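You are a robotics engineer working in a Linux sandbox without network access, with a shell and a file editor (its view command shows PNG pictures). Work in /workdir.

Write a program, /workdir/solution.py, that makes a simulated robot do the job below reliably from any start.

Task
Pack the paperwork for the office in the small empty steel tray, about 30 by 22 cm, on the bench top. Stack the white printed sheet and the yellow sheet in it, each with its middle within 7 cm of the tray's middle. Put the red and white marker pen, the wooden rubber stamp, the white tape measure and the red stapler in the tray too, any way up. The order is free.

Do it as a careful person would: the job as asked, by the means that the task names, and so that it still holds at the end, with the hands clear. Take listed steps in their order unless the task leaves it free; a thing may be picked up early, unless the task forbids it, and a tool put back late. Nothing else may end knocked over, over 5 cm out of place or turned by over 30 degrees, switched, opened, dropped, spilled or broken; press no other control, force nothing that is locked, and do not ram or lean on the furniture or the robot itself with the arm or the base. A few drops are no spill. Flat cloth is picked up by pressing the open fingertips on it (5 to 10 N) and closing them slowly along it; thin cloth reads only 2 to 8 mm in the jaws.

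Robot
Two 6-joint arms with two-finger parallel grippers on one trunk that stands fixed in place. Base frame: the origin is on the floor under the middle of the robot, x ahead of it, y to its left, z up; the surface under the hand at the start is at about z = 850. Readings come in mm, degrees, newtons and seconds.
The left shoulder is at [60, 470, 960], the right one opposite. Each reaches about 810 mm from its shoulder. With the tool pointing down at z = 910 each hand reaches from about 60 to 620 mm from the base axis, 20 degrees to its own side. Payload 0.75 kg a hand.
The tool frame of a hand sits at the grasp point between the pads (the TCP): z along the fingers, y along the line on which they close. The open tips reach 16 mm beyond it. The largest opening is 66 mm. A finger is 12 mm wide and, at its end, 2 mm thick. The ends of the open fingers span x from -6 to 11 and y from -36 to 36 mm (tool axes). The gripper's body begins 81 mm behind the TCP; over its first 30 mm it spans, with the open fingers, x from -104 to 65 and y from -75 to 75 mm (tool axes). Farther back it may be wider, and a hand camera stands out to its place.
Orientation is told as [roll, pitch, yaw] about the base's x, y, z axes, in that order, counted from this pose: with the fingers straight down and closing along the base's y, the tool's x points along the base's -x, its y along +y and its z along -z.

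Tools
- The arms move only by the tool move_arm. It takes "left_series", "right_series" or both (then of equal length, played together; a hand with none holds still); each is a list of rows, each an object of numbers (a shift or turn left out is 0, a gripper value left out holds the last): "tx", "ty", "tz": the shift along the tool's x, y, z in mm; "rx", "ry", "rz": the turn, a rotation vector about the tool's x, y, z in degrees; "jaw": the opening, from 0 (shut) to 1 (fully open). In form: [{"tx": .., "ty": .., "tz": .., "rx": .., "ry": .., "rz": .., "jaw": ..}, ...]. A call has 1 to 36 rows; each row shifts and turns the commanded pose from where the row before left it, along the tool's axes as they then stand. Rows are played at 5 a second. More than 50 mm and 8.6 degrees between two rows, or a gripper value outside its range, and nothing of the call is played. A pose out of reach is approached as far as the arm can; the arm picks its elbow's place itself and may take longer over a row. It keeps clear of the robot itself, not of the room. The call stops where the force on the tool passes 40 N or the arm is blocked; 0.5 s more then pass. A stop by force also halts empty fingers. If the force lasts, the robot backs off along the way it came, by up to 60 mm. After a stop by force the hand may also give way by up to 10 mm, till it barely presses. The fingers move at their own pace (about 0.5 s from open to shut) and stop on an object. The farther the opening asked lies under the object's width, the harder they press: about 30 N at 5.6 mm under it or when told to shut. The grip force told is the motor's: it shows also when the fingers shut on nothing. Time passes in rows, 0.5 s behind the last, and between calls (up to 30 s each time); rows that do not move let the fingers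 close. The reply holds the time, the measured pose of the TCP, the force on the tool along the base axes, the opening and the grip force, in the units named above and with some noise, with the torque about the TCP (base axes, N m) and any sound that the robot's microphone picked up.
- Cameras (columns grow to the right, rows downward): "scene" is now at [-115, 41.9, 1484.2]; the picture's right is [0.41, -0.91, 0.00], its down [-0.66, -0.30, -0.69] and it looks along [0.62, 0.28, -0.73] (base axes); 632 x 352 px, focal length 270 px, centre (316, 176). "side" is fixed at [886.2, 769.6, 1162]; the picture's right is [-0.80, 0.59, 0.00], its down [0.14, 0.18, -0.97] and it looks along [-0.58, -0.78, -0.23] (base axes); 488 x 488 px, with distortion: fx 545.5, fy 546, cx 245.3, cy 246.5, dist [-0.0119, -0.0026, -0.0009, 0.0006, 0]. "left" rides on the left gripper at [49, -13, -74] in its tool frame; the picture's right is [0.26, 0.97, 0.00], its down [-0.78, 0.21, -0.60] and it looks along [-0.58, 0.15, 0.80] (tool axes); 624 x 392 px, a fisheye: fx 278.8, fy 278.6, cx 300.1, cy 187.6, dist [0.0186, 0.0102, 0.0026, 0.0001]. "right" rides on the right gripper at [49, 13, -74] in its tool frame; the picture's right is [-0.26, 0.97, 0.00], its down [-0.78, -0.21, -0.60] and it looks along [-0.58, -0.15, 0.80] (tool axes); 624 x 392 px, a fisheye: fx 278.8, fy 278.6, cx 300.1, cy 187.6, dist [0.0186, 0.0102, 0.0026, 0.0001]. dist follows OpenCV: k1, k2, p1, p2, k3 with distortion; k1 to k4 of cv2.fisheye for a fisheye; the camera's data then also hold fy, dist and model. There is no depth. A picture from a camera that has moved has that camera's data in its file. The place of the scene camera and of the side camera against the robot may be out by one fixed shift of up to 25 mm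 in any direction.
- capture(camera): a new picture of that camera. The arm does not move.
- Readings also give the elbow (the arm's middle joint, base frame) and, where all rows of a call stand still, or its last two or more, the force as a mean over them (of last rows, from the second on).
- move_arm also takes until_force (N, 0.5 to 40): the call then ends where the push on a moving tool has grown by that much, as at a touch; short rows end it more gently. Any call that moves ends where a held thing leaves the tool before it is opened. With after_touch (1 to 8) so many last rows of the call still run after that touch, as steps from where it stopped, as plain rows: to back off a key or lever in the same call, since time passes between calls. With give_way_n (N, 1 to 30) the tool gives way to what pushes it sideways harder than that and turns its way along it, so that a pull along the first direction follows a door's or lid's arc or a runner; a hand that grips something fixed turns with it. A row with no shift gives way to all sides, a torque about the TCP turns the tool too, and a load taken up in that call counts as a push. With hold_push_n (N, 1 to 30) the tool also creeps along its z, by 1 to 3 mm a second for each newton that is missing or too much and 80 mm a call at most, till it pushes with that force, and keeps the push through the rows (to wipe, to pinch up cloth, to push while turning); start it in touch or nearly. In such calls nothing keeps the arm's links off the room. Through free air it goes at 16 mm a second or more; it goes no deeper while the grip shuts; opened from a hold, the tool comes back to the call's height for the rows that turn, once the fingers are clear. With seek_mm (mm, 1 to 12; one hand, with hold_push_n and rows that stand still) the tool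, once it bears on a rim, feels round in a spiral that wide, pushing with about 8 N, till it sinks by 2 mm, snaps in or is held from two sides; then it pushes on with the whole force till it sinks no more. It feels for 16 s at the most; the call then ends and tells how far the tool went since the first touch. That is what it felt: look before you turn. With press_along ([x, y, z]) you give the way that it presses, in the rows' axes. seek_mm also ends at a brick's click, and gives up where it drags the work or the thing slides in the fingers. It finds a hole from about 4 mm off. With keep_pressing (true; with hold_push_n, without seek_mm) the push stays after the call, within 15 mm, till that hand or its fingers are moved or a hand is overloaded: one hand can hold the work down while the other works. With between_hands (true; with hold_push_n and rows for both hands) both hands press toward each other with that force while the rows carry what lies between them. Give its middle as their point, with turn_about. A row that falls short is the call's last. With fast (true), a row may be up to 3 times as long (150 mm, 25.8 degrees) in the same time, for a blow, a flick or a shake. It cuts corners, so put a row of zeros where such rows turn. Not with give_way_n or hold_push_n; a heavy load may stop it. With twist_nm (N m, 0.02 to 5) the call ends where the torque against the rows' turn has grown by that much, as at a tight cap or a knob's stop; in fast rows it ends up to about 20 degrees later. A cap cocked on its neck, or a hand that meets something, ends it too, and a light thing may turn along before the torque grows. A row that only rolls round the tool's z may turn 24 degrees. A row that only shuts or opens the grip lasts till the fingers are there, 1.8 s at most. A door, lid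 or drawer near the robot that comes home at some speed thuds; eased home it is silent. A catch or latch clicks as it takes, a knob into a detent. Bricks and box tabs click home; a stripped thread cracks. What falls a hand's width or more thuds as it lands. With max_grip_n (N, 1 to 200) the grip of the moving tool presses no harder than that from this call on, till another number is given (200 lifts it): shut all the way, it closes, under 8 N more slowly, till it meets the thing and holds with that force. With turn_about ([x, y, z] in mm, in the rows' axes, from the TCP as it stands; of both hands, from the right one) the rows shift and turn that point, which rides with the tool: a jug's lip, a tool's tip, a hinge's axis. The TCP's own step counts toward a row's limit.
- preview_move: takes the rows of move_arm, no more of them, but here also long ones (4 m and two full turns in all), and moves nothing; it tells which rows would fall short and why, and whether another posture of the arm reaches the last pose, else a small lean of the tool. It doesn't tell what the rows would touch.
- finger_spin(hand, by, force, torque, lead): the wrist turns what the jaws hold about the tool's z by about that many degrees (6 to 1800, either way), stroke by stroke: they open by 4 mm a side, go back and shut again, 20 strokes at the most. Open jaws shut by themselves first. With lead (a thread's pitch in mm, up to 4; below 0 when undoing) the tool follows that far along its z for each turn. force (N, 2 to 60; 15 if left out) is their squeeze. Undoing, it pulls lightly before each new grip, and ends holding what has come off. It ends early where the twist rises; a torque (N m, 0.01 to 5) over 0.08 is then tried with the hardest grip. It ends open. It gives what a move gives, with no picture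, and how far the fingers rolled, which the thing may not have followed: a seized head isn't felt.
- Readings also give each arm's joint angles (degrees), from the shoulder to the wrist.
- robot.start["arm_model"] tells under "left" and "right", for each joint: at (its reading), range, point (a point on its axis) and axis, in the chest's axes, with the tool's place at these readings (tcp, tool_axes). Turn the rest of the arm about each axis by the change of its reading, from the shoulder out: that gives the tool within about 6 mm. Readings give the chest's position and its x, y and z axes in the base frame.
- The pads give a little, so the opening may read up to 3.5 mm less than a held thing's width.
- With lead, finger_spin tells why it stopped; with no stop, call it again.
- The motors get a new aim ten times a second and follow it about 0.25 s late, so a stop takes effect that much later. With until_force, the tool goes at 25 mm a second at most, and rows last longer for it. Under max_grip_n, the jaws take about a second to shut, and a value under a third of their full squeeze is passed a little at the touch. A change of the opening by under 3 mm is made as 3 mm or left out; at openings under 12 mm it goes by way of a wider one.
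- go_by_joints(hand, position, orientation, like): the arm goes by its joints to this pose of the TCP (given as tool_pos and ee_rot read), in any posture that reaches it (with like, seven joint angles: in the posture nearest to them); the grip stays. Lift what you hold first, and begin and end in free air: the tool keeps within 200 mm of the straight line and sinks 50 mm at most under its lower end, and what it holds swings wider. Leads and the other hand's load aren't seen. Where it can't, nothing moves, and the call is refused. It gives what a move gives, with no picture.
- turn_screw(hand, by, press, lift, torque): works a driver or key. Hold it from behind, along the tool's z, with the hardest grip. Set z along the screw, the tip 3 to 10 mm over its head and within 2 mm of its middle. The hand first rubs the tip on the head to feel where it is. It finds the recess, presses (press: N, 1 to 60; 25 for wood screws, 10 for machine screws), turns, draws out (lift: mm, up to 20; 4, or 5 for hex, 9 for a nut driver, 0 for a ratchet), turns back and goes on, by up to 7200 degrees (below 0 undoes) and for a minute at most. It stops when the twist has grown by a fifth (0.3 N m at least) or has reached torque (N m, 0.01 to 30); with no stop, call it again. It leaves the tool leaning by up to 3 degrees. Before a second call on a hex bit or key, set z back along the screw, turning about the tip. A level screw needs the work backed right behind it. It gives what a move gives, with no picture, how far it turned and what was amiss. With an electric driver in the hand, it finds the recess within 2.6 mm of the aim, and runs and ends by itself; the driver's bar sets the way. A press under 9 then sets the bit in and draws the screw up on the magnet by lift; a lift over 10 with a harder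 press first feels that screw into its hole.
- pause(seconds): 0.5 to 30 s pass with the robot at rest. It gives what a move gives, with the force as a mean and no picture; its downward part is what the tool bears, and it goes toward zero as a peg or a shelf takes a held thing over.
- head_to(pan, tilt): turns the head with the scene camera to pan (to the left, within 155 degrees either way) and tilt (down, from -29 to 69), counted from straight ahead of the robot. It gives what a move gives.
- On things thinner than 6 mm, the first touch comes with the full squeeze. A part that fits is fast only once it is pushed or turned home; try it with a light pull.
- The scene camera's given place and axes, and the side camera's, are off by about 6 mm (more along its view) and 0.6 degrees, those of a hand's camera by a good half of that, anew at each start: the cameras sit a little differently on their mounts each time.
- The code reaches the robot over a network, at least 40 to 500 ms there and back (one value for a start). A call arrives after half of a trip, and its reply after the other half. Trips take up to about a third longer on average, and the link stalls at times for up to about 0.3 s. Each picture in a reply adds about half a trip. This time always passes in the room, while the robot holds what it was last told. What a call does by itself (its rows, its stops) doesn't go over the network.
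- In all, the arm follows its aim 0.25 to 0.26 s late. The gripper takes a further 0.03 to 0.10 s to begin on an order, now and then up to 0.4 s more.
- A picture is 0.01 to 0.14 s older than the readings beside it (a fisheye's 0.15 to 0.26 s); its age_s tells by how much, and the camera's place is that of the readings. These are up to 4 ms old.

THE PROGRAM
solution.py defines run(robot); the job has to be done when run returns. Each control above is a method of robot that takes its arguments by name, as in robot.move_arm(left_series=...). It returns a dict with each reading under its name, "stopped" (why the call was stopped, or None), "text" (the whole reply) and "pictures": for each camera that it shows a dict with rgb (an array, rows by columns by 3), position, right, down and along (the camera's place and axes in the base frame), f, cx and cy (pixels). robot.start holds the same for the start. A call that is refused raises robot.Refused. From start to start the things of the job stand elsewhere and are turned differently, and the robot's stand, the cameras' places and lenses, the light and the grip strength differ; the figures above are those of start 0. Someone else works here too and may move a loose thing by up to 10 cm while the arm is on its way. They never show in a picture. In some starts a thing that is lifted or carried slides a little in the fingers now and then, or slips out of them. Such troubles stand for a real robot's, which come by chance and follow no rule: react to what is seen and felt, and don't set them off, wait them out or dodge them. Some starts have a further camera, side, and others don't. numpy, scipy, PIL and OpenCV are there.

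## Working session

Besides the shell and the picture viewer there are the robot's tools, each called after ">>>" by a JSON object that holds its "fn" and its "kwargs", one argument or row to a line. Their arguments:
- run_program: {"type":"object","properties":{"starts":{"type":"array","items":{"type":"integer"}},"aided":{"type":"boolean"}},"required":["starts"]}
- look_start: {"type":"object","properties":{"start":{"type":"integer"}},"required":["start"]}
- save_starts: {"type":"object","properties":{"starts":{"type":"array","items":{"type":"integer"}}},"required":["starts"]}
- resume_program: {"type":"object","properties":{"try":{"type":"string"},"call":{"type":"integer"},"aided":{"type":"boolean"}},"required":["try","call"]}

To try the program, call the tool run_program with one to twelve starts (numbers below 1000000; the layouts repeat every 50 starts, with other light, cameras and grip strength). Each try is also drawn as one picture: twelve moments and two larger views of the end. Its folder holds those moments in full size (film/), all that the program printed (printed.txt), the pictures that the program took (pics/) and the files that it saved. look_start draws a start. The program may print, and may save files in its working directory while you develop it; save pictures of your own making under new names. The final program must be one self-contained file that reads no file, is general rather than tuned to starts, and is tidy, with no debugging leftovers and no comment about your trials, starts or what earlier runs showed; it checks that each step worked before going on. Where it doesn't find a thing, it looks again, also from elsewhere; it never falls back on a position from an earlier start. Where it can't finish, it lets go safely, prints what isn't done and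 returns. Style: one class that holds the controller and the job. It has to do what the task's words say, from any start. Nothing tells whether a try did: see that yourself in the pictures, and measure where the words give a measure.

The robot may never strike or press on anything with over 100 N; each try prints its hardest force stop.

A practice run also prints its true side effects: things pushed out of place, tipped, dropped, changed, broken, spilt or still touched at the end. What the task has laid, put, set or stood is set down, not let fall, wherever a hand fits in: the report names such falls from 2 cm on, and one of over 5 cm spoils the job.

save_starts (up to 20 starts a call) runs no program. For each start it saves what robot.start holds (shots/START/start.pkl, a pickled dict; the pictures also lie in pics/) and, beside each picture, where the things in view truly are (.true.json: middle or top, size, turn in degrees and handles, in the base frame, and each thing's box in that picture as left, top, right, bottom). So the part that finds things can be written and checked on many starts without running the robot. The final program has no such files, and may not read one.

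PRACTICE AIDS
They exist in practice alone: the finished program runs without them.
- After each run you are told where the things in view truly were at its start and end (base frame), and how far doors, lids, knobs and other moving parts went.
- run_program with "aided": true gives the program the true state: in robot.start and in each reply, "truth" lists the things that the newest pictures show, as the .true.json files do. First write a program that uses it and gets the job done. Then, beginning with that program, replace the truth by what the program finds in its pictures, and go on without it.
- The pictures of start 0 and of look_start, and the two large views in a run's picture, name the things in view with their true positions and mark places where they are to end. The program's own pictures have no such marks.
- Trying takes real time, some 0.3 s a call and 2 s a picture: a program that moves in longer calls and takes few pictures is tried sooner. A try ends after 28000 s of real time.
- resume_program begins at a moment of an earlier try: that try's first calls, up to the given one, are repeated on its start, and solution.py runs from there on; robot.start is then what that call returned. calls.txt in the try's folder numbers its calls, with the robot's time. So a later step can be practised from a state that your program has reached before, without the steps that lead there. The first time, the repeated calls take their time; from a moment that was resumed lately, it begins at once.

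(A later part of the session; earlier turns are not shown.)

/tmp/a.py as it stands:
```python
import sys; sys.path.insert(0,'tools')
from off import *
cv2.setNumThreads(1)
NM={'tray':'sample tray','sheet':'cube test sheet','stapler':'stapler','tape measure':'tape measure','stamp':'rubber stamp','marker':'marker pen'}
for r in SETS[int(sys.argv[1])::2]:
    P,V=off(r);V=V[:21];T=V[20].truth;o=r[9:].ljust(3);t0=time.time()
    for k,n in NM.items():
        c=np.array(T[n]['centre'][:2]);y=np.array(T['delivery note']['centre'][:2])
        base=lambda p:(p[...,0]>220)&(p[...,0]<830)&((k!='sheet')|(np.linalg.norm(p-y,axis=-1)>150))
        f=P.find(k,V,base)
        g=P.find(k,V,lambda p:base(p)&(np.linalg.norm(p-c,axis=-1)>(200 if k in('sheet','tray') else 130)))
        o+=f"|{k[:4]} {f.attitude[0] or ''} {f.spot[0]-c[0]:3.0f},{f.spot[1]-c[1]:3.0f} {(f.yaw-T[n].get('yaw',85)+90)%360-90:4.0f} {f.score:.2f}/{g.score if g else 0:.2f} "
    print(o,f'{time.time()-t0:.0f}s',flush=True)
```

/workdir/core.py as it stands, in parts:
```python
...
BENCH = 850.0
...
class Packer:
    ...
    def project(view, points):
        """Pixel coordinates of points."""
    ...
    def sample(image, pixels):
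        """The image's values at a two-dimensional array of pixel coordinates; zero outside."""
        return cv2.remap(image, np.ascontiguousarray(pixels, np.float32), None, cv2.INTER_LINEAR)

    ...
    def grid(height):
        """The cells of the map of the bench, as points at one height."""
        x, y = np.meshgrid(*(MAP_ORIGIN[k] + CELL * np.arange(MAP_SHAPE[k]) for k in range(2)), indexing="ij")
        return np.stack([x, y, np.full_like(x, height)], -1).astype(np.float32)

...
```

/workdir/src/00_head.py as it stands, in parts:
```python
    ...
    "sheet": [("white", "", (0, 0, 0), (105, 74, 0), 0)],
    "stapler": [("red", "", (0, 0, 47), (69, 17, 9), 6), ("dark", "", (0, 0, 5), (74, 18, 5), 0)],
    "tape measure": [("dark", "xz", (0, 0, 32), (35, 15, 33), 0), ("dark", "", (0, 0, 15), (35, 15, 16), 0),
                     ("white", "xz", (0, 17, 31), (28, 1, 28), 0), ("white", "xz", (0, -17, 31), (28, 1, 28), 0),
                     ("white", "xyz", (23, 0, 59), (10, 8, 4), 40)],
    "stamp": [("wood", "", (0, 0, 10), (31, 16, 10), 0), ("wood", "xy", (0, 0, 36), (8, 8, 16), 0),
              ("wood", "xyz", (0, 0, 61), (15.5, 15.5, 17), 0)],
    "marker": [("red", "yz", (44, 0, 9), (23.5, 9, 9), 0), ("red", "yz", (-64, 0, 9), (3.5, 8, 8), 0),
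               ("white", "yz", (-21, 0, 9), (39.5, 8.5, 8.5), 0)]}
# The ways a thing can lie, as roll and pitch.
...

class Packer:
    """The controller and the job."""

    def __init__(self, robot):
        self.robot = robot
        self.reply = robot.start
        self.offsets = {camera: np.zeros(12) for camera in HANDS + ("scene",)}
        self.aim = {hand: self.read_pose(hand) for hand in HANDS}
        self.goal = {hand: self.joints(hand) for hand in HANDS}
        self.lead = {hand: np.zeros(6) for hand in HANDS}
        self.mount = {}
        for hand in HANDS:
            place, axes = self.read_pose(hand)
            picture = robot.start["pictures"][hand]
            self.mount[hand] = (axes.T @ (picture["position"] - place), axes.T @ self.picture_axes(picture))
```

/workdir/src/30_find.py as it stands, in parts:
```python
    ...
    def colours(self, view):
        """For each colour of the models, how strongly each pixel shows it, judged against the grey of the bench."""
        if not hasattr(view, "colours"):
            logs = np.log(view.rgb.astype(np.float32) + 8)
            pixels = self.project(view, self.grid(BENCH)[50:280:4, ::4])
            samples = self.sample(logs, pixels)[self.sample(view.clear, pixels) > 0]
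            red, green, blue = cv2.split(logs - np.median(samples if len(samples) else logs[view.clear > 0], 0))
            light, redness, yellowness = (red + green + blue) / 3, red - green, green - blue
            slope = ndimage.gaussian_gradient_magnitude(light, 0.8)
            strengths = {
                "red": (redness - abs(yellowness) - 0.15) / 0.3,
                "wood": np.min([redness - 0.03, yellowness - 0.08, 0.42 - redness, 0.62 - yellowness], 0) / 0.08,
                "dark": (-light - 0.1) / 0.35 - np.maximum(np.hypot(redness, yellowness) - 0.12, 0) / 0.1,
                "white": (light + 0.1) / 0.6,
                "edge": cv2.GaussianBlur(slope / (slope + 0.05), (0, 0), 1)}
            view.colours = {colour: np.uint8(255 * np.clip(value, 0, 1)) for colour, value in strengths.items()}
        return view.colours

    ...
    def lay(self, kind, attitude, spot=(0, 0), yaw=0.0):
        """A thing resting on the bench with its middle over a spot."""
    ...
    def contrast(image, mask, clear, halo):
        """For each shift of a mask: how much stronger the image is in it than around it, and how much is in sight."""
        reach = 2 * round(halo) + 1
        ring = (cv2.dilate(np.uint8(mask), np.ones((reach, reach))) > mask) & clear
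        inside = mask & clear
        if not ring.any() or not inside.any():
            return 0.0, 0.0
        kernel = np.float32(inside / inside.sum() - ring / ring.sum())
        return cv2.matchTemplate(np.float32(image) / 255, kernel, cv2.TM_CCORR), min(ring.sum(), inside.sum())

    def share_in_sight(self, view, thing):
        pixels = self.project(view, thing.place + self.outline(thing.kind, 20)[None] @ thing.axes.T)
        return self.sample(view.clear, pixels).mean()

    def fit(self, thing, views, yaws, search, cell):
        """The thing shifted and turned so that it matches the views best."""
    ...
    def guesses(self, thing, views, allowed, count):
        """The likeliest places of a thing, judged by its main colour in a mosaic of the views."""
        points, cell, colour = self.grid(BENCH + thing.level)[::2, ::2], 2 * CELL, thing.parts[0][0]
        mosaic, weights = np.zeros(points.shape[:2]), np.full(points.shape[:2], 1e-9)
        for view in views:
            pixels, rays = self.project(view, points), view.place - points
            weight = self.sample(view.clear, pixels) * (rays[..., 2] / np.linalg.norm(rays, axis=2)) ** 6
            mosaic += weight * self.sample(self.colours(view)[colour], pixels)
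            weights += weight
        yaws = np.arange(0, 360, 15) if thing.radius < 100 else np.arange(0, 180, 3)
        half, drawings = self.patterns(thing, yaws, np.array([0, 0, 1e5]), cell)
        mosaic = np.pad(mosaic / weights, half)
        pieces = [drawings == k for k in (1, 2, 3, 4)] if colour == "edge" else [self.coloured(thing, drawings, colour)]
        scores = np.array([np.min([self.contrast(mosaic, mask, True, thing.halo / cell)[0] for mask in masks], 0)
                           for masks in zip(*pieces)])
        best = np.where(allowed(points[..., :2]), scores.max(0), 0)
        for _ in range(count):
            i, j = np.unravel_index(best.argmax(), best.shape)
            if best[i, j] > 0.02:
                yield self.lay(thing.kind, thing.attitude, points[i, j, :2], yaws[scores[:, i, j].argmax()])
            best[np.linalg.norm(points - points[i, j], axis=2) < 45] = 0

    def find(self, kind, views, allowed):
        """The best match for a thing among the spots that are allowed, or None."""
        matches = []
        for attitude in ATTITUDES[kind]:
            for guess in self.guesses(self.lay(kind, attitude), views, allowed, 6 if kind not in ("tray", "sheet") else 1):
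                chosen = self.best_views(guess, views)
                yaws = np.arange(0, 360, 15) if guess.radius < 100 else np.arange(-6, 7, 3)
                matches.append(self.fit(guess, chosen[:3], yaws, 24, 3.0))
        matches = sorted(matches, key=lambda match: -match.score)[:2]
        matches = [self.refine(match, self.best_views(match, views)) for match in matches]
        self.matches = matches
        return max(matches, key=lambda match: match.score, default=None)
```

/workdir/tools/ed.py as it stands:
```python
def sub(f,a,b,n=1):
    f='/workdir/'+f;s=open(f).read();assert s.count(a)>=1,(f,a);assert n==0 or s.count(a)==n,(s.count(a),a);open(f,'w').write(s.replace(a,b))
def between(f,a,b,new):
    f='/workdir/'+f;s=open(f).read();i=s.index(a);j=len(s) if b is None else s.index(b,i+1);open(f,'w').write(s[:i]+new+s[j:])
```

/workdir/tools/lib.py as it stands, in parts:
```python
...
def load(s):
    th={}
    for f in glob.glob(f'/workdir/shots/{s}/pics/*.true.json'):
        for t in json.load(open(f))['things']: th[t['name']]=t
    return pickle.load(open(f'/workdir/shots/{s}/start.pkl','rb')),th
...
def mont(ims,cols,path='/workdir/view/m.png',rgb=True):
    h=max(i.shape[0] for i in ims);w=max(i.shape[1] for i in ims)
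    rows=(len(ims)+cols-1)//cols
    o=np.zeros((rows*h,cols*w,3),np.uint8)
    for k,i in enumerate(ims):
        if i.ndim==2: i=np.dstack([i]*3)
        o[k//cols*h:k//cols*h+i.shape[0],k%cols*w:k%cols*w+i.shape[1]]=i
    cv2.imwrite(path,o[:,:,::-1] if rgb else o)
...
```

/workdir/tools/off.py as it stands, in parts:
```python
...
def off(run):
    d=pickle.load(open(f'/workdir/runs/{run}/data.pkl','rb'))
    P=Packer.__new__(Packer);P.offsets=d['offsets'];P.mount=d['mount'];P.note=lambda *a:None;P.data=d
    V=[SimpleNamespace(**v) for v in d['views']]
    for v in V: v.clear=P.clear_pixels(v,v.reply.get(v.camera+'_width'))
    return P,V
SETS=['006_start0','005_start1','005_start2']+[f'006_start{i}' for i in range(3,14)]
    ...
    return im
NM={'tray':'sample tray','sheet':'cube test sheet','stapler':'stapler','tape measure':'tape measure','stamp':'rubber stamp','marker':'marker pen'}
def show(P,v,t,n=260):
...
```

```bash
cd /workdir && python3 - <<'E'
import sys; sys.path.insert(0,'tools')
from ed import *
f='src/30_find.py'
between(f,'        kernel = np.float32(inside','    def share_in','''        kernel, image = np.float32(inside / inside.sum() - ring / ring.sum()) / 2, np.float32(image) / 255
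        step, mean, square = (cv2.matchTemplate(values, weights, cv2.TM_CCORR)
                              for values, weights in ((image, kernel), (image, abs(kernel)), (image ** 2, abs(kernel))))
        return step / np.sqrt(square - mean ** 2 + 0.01), min(ring.sum(), inside.sum())

''')
sub(f,'''"""For each shift of a mask: how much stronger the image is in it than around it, and how much is in sight."""''','''"""For each shift of a mask, how clearly it stands out from its halo (up to 1); and how much is in sight."""''')
sub(f,'''"dark": (-light - 0.1) / 0.35 - np.maximum(np.hypot(redness, yellowness) - 0.12, 0) / 0.1,''','''"dark": (1 - np.tanh(light / 0.35 + 1)) / 2 - np.maximum(redness - 0.15, 0) / 0.2,''')
f='src/00_head.py'
sub(f,'(0, 0, 47), (69, 17, 9), 6), ("dark", "", (0, 0, 5), (74, 18, 5)','(0, 0, 46), (68, 15.5, 8), 7), ("dark", "", (0, 0, 5), (74, 18, 5)')
sub(f,'(31, 16, 10)','(30, 15, 10)')
sub(f,'(10, 8, 4), 40)]','(10, 8, 4), 40), ("dark", "", (0, -18.5, 31), (19, 0, 13), 0)]')
sub(f,'(39.5, 8.5, 8.5)','(39.5, 8, 8)')
E
cat > /tmp/c.py <<'E'
import sys; sys.path.insert(0,'tools')
from off import *
import inspect,textwrap
cv2.setNumThreads(1)
D=[off(r) for r in SETS]
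D=[(P,V[:21]) for P,V in D]
src=textwrap.dedent(inspect.getsource(Packer.guesses))
for pw,lev in ((6,57),(20,57),(2,57),(20,45),(40,50),(6,64)):
    g={};exec(src.replace('** 6',f'** {pw}').replace('1e-9','1e-30'),vars(core),g);o=[]
    for P,V in D:
        c=np.array(V[20].truth['tape measure']['centre'][:2]);b=lambda p:(p[...,0]>220)&(p[...,0]<830)
        t=P.lay('tape measure',(0,0));t.level=lev
        d=[np.linalg.norm(x.spot-c) for x in g['guesses'](P,t,V,b,40)];o.append((np.argmin(d),min(d)))
    print(pw,lev,np.array(o).T.astype(int),sep='\n')
E
python3 /tmp/c.py
```

```text
6
57
[[ 6  5  0  0  6 39  1  0  0  7  4  2  0  0]
 [ 8 10 11  5 26 35  8  8  4 10  7 17 23  8]]
20
57
[[18  4  0  0  6 11 10  0  4 11 16  3  0  0]
 [ 8 10 11  5 25 29  8  8  4 10 31 18 23 12]]
2
57
[[ 5  5  0  1  3  8  1  0  0  7  2  2  0  1]
 [ 8  4  8  5 34 41  8  8  4 10  8  9 23 26]]
20
45
[[ 8  5  0  0  5 10  9  0  3 11  7  2  0  2]
 [ 5 30 20  5 27 30 27  5  3  7 28 17 11 16]]
40
50
[[14  2  1  0  3 18 30  0 14 20 10  3  0  2]
 [ 8 30  8  5 27 30 27  8  3  7  7 17 11 12]]
6
64
[[ 6  1  1  0 10 37  0  0  1  3  4  3  0  0]
 [ 5  8  8  5  9 34  8  8  4 10  7  5 23  8]]
```

```bash
cd /workdir && python3 - <<'E'
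import sys; sys.path.insert(0,'tools')
from ed import *
f='src/30_find.py'
sub(f,'** 6','** 3')
sub(f,'6 if kind not in ("tray", "sheet") else 1','GUESSES[kind]')
sub(f,'''                yaws = np.arange(0, 360, 15) if guess.radius < 100 else np.arange(-6, 7, 3)
                matches.append(self.fit(guess, chosen[:3], yaws, 24, 3.0))
''','''                matches.append(self.fit(guess, chosen[:3], range(0, 360, 18), 39, 3.0) if guess.radius < 100 else guess)
''')
sub('src/00_head.py','''

class Packer:''','''GUESSES = {"tray": 1, "sheet": 1, "marker": 6, "stamp": 6, "stapler": 3, "tape measure": 25}


class Packer:''')
sub('src/30_find.py','best[i, j] > 0.02','best[i, j] > 0.04')
E
export OMP_NUM_THREADS=1; python3 /tmp/a.py 0 > /tmp/o0 2>&1 & python3 /tmp/a.py 1 >/tmp/o1 2>&1; wait; cat /tmp/o0 /tmp/o1; cp /tmp/a.py tools/evalfind.py
```

```text
0  |tray    4, -4  179 0.51/0.28 |shee    1, -5   -1 0.90/0.57 |stap   -1, -5   -0 0.80/0.21 |tape    3, -5   -1 0.65/0.38 |stam    0, -3  181 0.88/0.32 |mark    1, -5   -0 0.88/0.17  34s
2  |tray    6, -6   -1 0.56/0.19 |shee    2, -6   -1 0.87/0.59 |stap   -1, -8   -1 0.81/0.19 |tape    7, -8    0 0.61/0.39 |stam    0, -5   -2 0.83/0.28 |mark   -1, -6   -1 0.86/0.24  34s
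4  |tray    0,  0    0 0.50/0.06 |shee   -1, -1    1 0.86/0.59 |stap   -2,  1    2 0.86/0.17 |tape   -4,  2   -1 0.57/0.29 |stam    0, -1    3 0.82/0.24 |mark    0,  0   -0 0.81/0.14  36s
6  |tray   -6, -2  179 0.50/0.10 |shee   -6, -2   -0 0.88/0.58 |stap  -10, -2   -0 0.79/0.24 |tape   -6, -3   -0 0.62/0.33 |stam   -7, -1  180 0.86/0.33 |mark   -6, -1   -1 0.89/0.21  37s
8  |tray   -3,  4  181 0.48/0.06 |shee    0,  3    1 0.89/0.38 |stap   -3,  4    2 0.78/0.26 |tape   -4,  2    1 0.63/0.31 |stam    2,  3   -1 0.86/0.28 |mark   -1,  5   -0 0.85/0.15  35s
10 |tray    3, -5  179 0.48/0.30 |shee    0, -3   -1 0.81/0.53 |stap   -3, -6    0 0.79/0.29 |tape    2, -6   -1 0.63/0.33 |stam   -3, -2  180 0.82/0.35 |mark   -3, -1   -1 0.87/0.12  41s
12 |tray    0,  1  179 0.52/0.13 |shee   -4, -1   -0 0.87/0.52 |stap   -5, -1   -1 0.79/0.27 |tape   -3,  1    0 0.65/0.42 |stam   -5, -1   -1 0.86/0.37 |mark   -4, -1   -1 0.88/0.23  40s
1  |tray   -1, -3   -1 0.51/0.29 |shee   -5, -4   -0 0.88/0.58 |stap   -4, -6    0 0.74/0.22 |tape   -4, -4   -0 0.60/0.38 |stam   -6, -3   -1 0.80/0.31 |mark   -5, -5    0 0.90/0.19  34s
3  |tray   -2,  2  180 0.48/0.10 |shee   -2,  3    0 0.79/0.53 |stap   -2,  4    0 0.79/0.19 |tape   -5,  3    0 0.63/0.32 |stam   -1,  3  183 0.72/0.30 |mark   -1,  4   -0 0.85/0.14  34s
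5  |tray    6,  0  179 0.51/0.35 |shee    2,  0   -1 0.91/0.52 |stap   -2, -3   -0 0.80/0.21 |tape    4, -5   -1 0.43/0.32 |stam    0,  1  178 0.86/0.32 |mark   -1,  0   -1 0.88/0.16  35s
7  |tray   -6,  4   -1 0.47/0.09 |shee   -6,  5    0 0.85/0.58 |stap   -6,  8    1 0.80/0.28 |tape   -7,  4    0 0.66/0.33 |stam   -5,  6  182 0.83/0.30 |mark   -7,  5    0 0.83/0.18  37s
9  |tray    6, -4  179 0.53/0.09 |shee    2, -4   -1 0.89/0.55 |stap    4, -8   -2 0.81/0.26 |tape    4, -6   -0 0.61/0.31 |stam   -2, -3    0 0.78/0.24 |mark    1, -5   -1 0.89/0.17  35s
11 |tray    3,  0  179 0.59/0.34 |shee    2, -4   -1 0.90/0.48 |stap    2, -6   -0 0.75/0.26 |tape    5, -1    0 0.61/0.29 |stam    1, -4   -2 0.88/0.27 |mark    1, -7   -1 0.89/0.17  40s
13 |tray    5, -3  179 0.50/0.27 |shee    3, -1   -1 0.85/0.63 |stap    4, -5   -1 0.83/0.24 |tape    5, -2   -1 0.57/0.32 |stam    2,  0   -3 0.81/0.25 |mark    1, -1   -0 0.85/0.16  40s
```

```bash
cd /workdir && cat > /tmp/h.py <<'E'
import sys; sys.path.insert(0,'tools')
from off import *
def sweep(P,V):
    H=np.arange(0,161,5);G=P.grid(0)
    greys=[cv2.GaussianBlur(np.log(cv2.cvtColor(v.rgb,cv2.COLOR_RGB2GRAY).astype(np.float32)+8),(0,0),.7) for v in V]
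    out=[];N=[]
    for h in H:
        pts=G+np.float32([0,0,850+h]);s=s2=w1=w2=0
        for v,g in zip(V,greys):
            px=P.project(v,pts);rays=np.float32(v.place)-pts;a=P.sample(g,px)
            band=cv2.GaussianBlur(a,(0,0),.8)-cv2.GaussianBlur(a,(0,0),2.2)
            band/=np.sqrt(cv2.GaussianBlur(band*band,(0,0),2.5)+2e-5)
            w=cv2.erode(P.sample(v.clear,px),np.ones((7,7)))*np.clip((rays[...,2]/np.sqrt((rays*rays).sum(2))-.4)*3,0,1)
            s=s+w*band;s2=s2+(w*band)**2;w1=w1+w;w2=w2+w*w
        out.append(cv2.GaussianBlur((s*s-s2)/(w1*w1-w2+2),(0,0),2));N.append(w1)
    return H,np.array(out),np.array(N)
ims=[]
for r in ('006_start0','006_start5','006_start8','006_start13'):
    P,V=off(r);V=V[:21];t=time.time();H,S,N=sweep(P,V);print(time.time()-t);np.savez(f'/tmp/sw_{r}.npz',S=np.float16(S),N=np.float16(N))
    h=H[S.argmax(0)];c=cv2.applyColorMap(np.uint8(h*255/160),cv2.COLORMAP_TURBO)[:,:,::-1].copy();c[S.max(0)<.25]=255
    ims+=[c[::-1,::-1],np.uint8(np.clip(S.max(0),0,1)*255)[::-1,::-1]]
mont(ims,2)
E
python3 /tmp/h.py
```

```text
13.057385921478271
12.707720041275024
12.832743644714355
13.08378005027771
```

View /workdir/view/m.png

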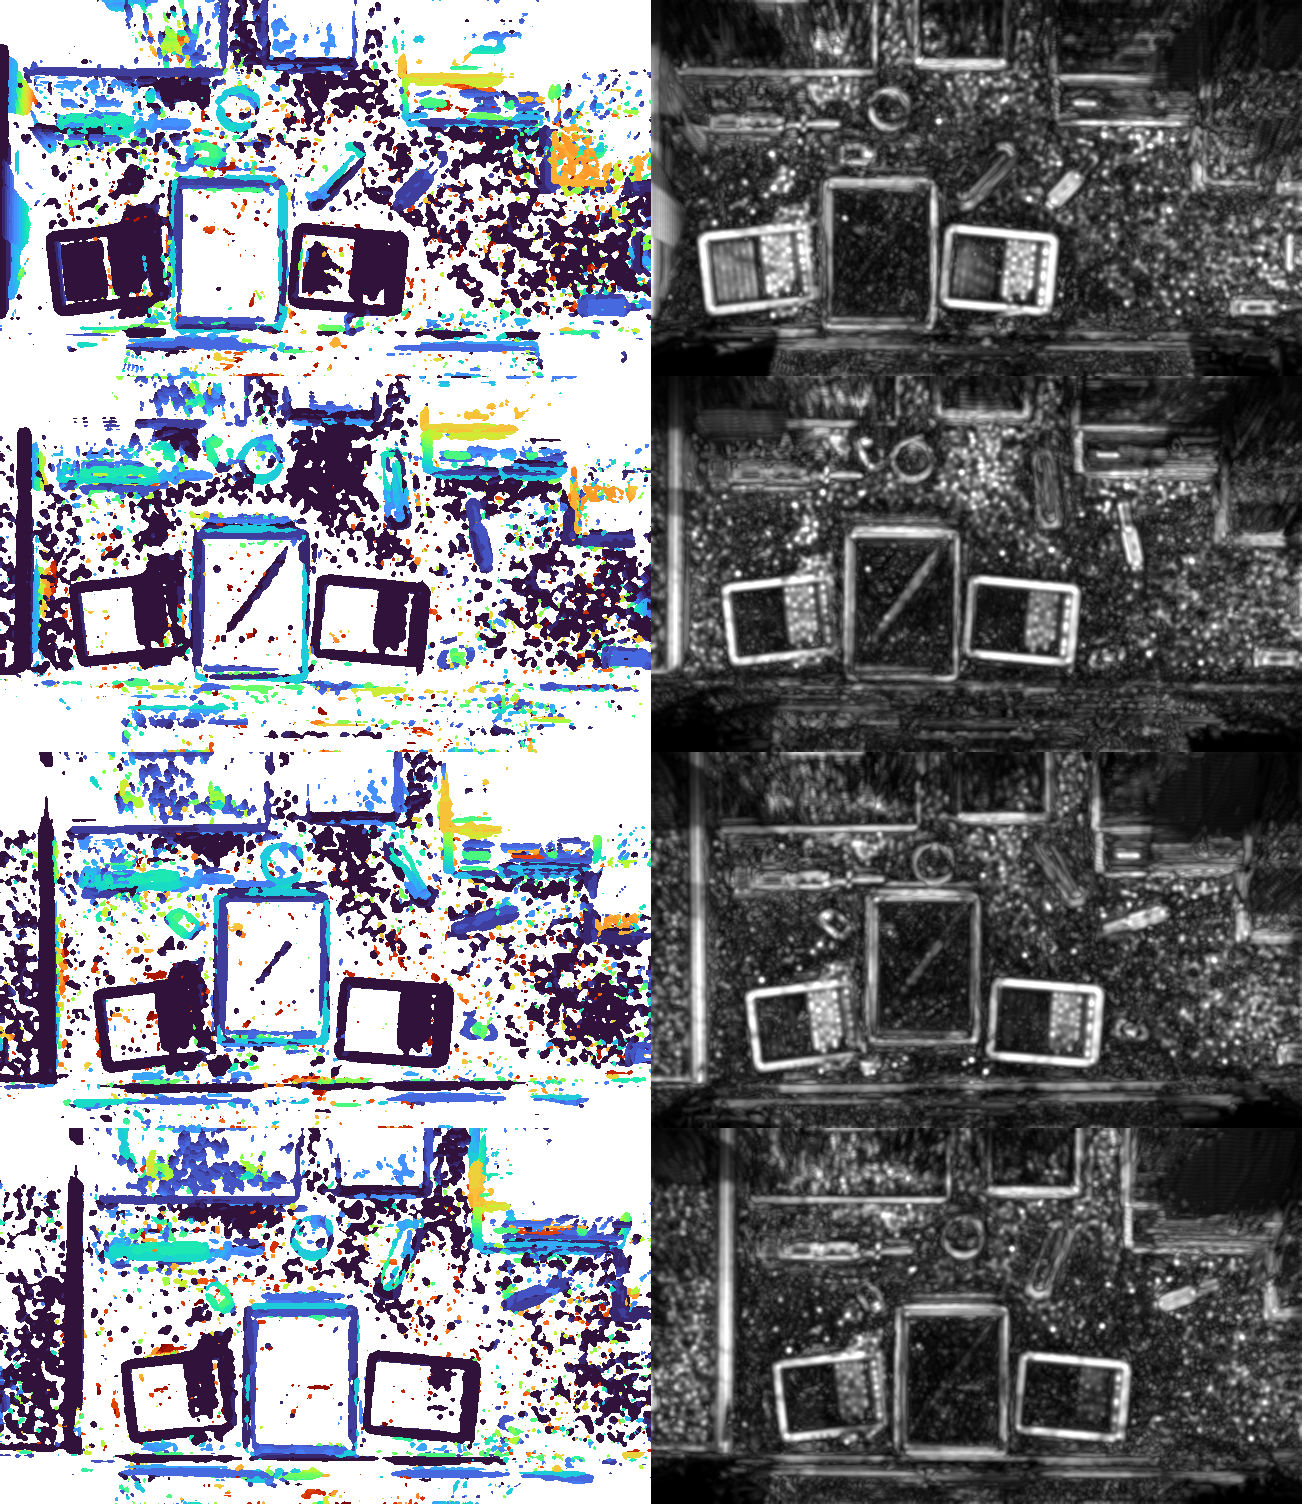

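```bash
cd /workdir && cat > /tmp/h2.py <<'E'
import sys; sys.path.insert(0,'tools')
from lib import *
from scipy import ndimage
H=np.arange(0,161,5)
def sgm(C,p1,p2):
    T=np.zeros_like(C)
    for k in range(4):
        c,t=np.rot90(C,k),np.rot90(T,k);run=np.zeros_like(c[0])
        for i in range(len(c)):
            run=c[i]+np.minimum(np.minimum(run,ndimage.minimum_filter1d(run,3,axis=1)+p1),p2);run-=run.min(1,keepdims=True);t[i]+=run
    return T
ims=[]
for r in ('006_start0','006_start5','006_start8','006_start13'):
    S=np.float32(np.load(f'/tmp/sw_{r}.npz')['S'])[:,::2,::2].transpose(1,2,0)
    for b,p1,p2 in ((.05,.1,.8),(.1,.1,.8),(.1,.1,1.5),(.03,.05,1.5)):
        C=-S.copy();C[...,0]-=b
        h=H[sgm(C,p1,p2).argmin(2)];h=ndimage.median_filter(h,3)
        c=cv2.applyColorMap(np.uint8(h*255/160),cv2.COLORMAP_TURBO)[:,:,::-1].copy();c[0]=c[:,0]=255
        ims+=[cv2.resize(c[::-1,::-1],None,fx=1.4,fy=1.4,interpolation=0)]
mont(ims,4)
E
python3 /tmp/h2.py
```

```text
(no output)
```

View /workdir/view/m.png

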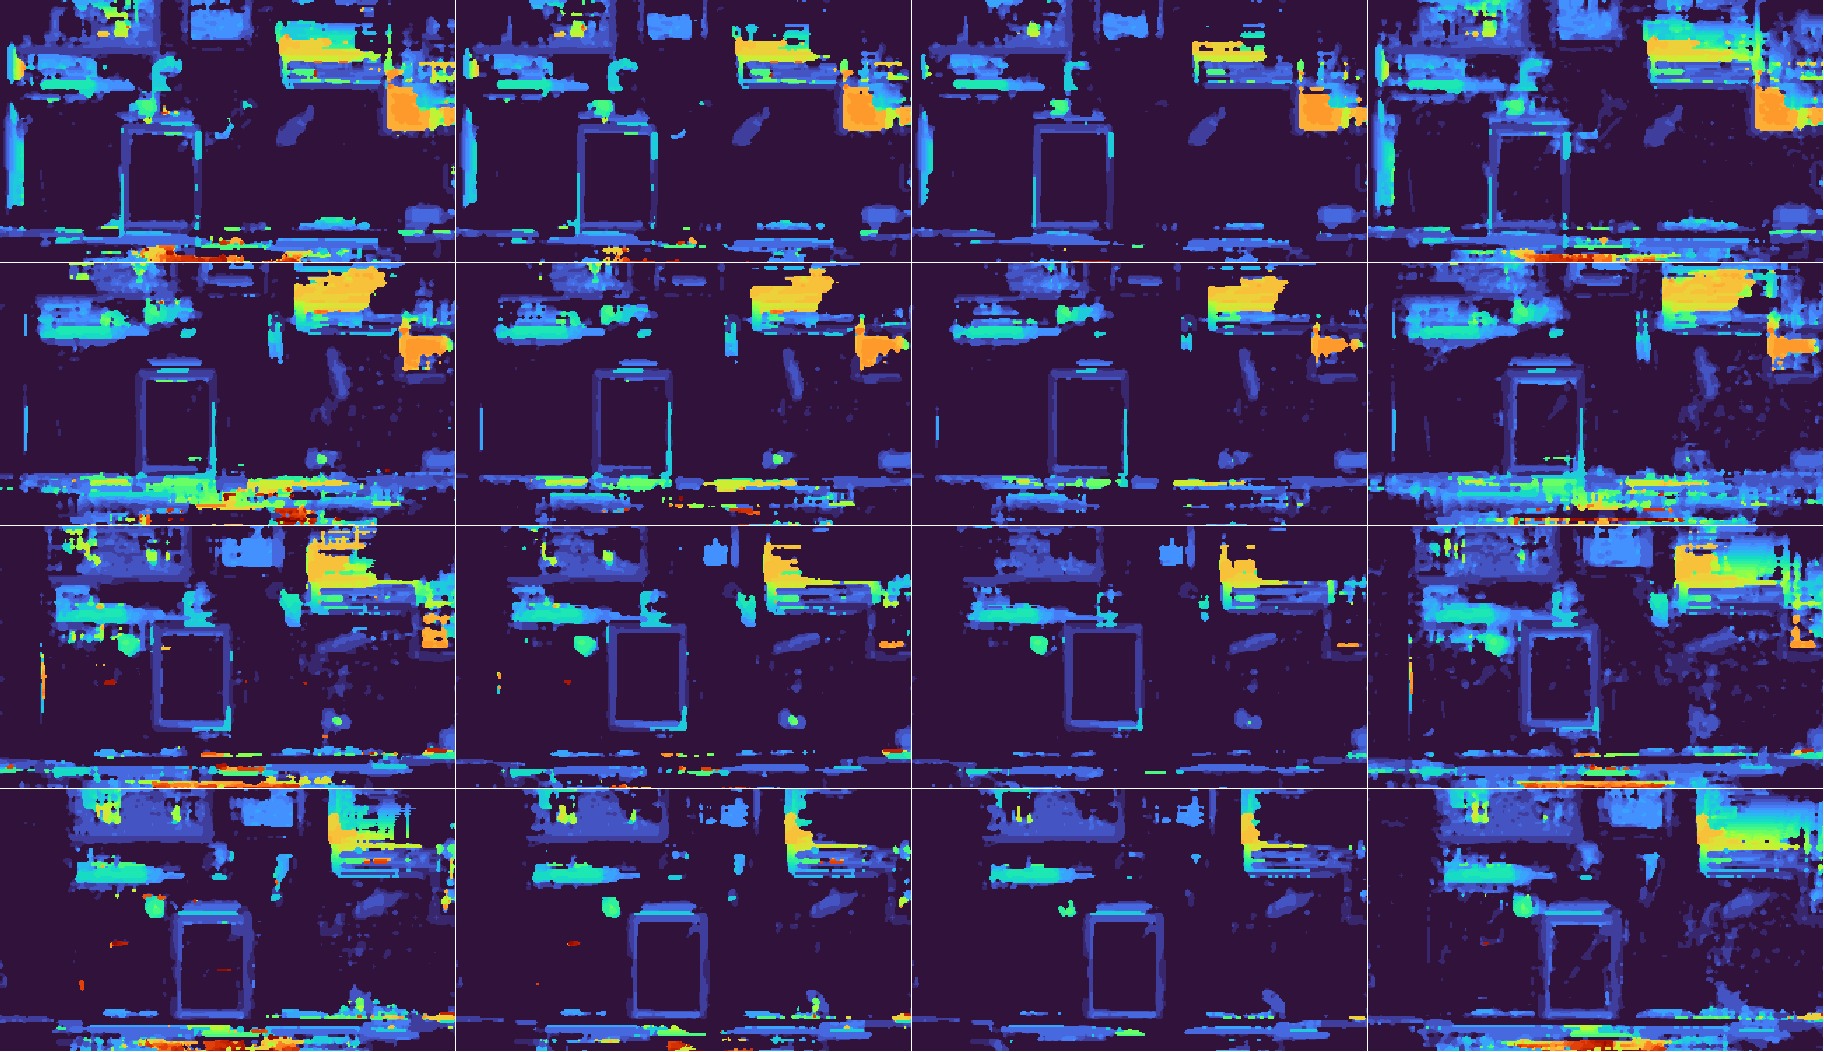

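```bash
cd /workdir && cat > /tmp/h.py <<'E'
import sys; sys.path.insert(0,'tools')
from off import *
def sweep(P,V):
    H=np.arange(0,141,5);G=P.grid(0)
    L=[]
    for v in V:
        logs = np.log(v.rgb.astype(np.float32) + 8);pixels = P.project(v, P.grid(BENCH)[50:280:4, ::4])
        l=logs-np.median(P.sample(logs, pixels)[P.sample(v.clear, pixels) > 0],0)
        L.append(cv2.GaussianBlur(np.dstack([l.mean(2),2*(l[...,0]-l[...,2])]),(0,0),.7))
    out=[];N=[]
    for h in H:
        pts=G+np.float32([0,0,850+h]);s=s2=w1=w2=c=c2=0
        for v,g in zip(V,L):
            px=P.project(v,pts);rays=np.float32(v.place)-pts;A=P.sample(g,px);a=A[...,0]
            band=cv2.GaussianBlur(a,(0,0),.8)-cv2.GaussianBlur(a,(0,0),2.2)
            band/=np.sqrt(cv2.GaussianBlur(band*band,(0,0),2.5)+2e-5)
            w=cv2.erode(P.sample(v.clear,px),np.ones((7,7)))*np.clip((rays[...,2]/np.sqrt((rays*rays).sum(2))-.4)*3,0,1)
            s=s+w*band;s2=s2+(w*band)**2;w1=w1+w;w2=w2+w*w
            A=np.tanh(A/.6);c=c+w[...,None]*A;c2=c2+w[...,None]*A*A
        out.append(cv2.GaussianBlur((s*s-s2)/(w1*w1-w2+2),(0,0),1.5))
        var=((c2*w1[...,None]-c*c).sum(2)+2*.06)/(w1*w1-w2+2)
        N.append(cv2.GaussianBlur(np.sqrt(var),(0,0),1))
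    return H,np.array(out),np.array(N)
for r in ('006_start0','006_start5','006_start8','006_start13')[int(sys.argv[1])::2]:
    P,V=off(r);V=V[:21];H,S,N=sweep(P,V);np.savez(f'/tmp/sw_{r}.npz',S=np.float16(S),N=np.float16(N))
E
export OMP_NUM_THREADS=1; python3 /tmp/h.py 0 & python3 /tmp/h.py 1; wait
python3 - <<'E'
s=open('/tmp/h2.py').read()
s=s.replace("    for b,p1,p2 in ((.05,.1,.8),(.1,.1,.8),(.1,.1,1.5),(.03,.05,1.5)):\n        C=-S.copy()","    N=np.float32(np.load(f'/tmp/sw_{r}.npz')['N'])[:,::2,::2].transpose(1,2,0)\n    for b,p1,p2,k in ((.05,.15,1,.5),(.05,.15,1,1),(.08,.2,1.2,2),(.15,.4,2,4)):\n        C=-S+k*N")
open('/tmp/h2.py','w').write(s)
E
python3 /tmp/h2.py
```

```text
(no output)
```

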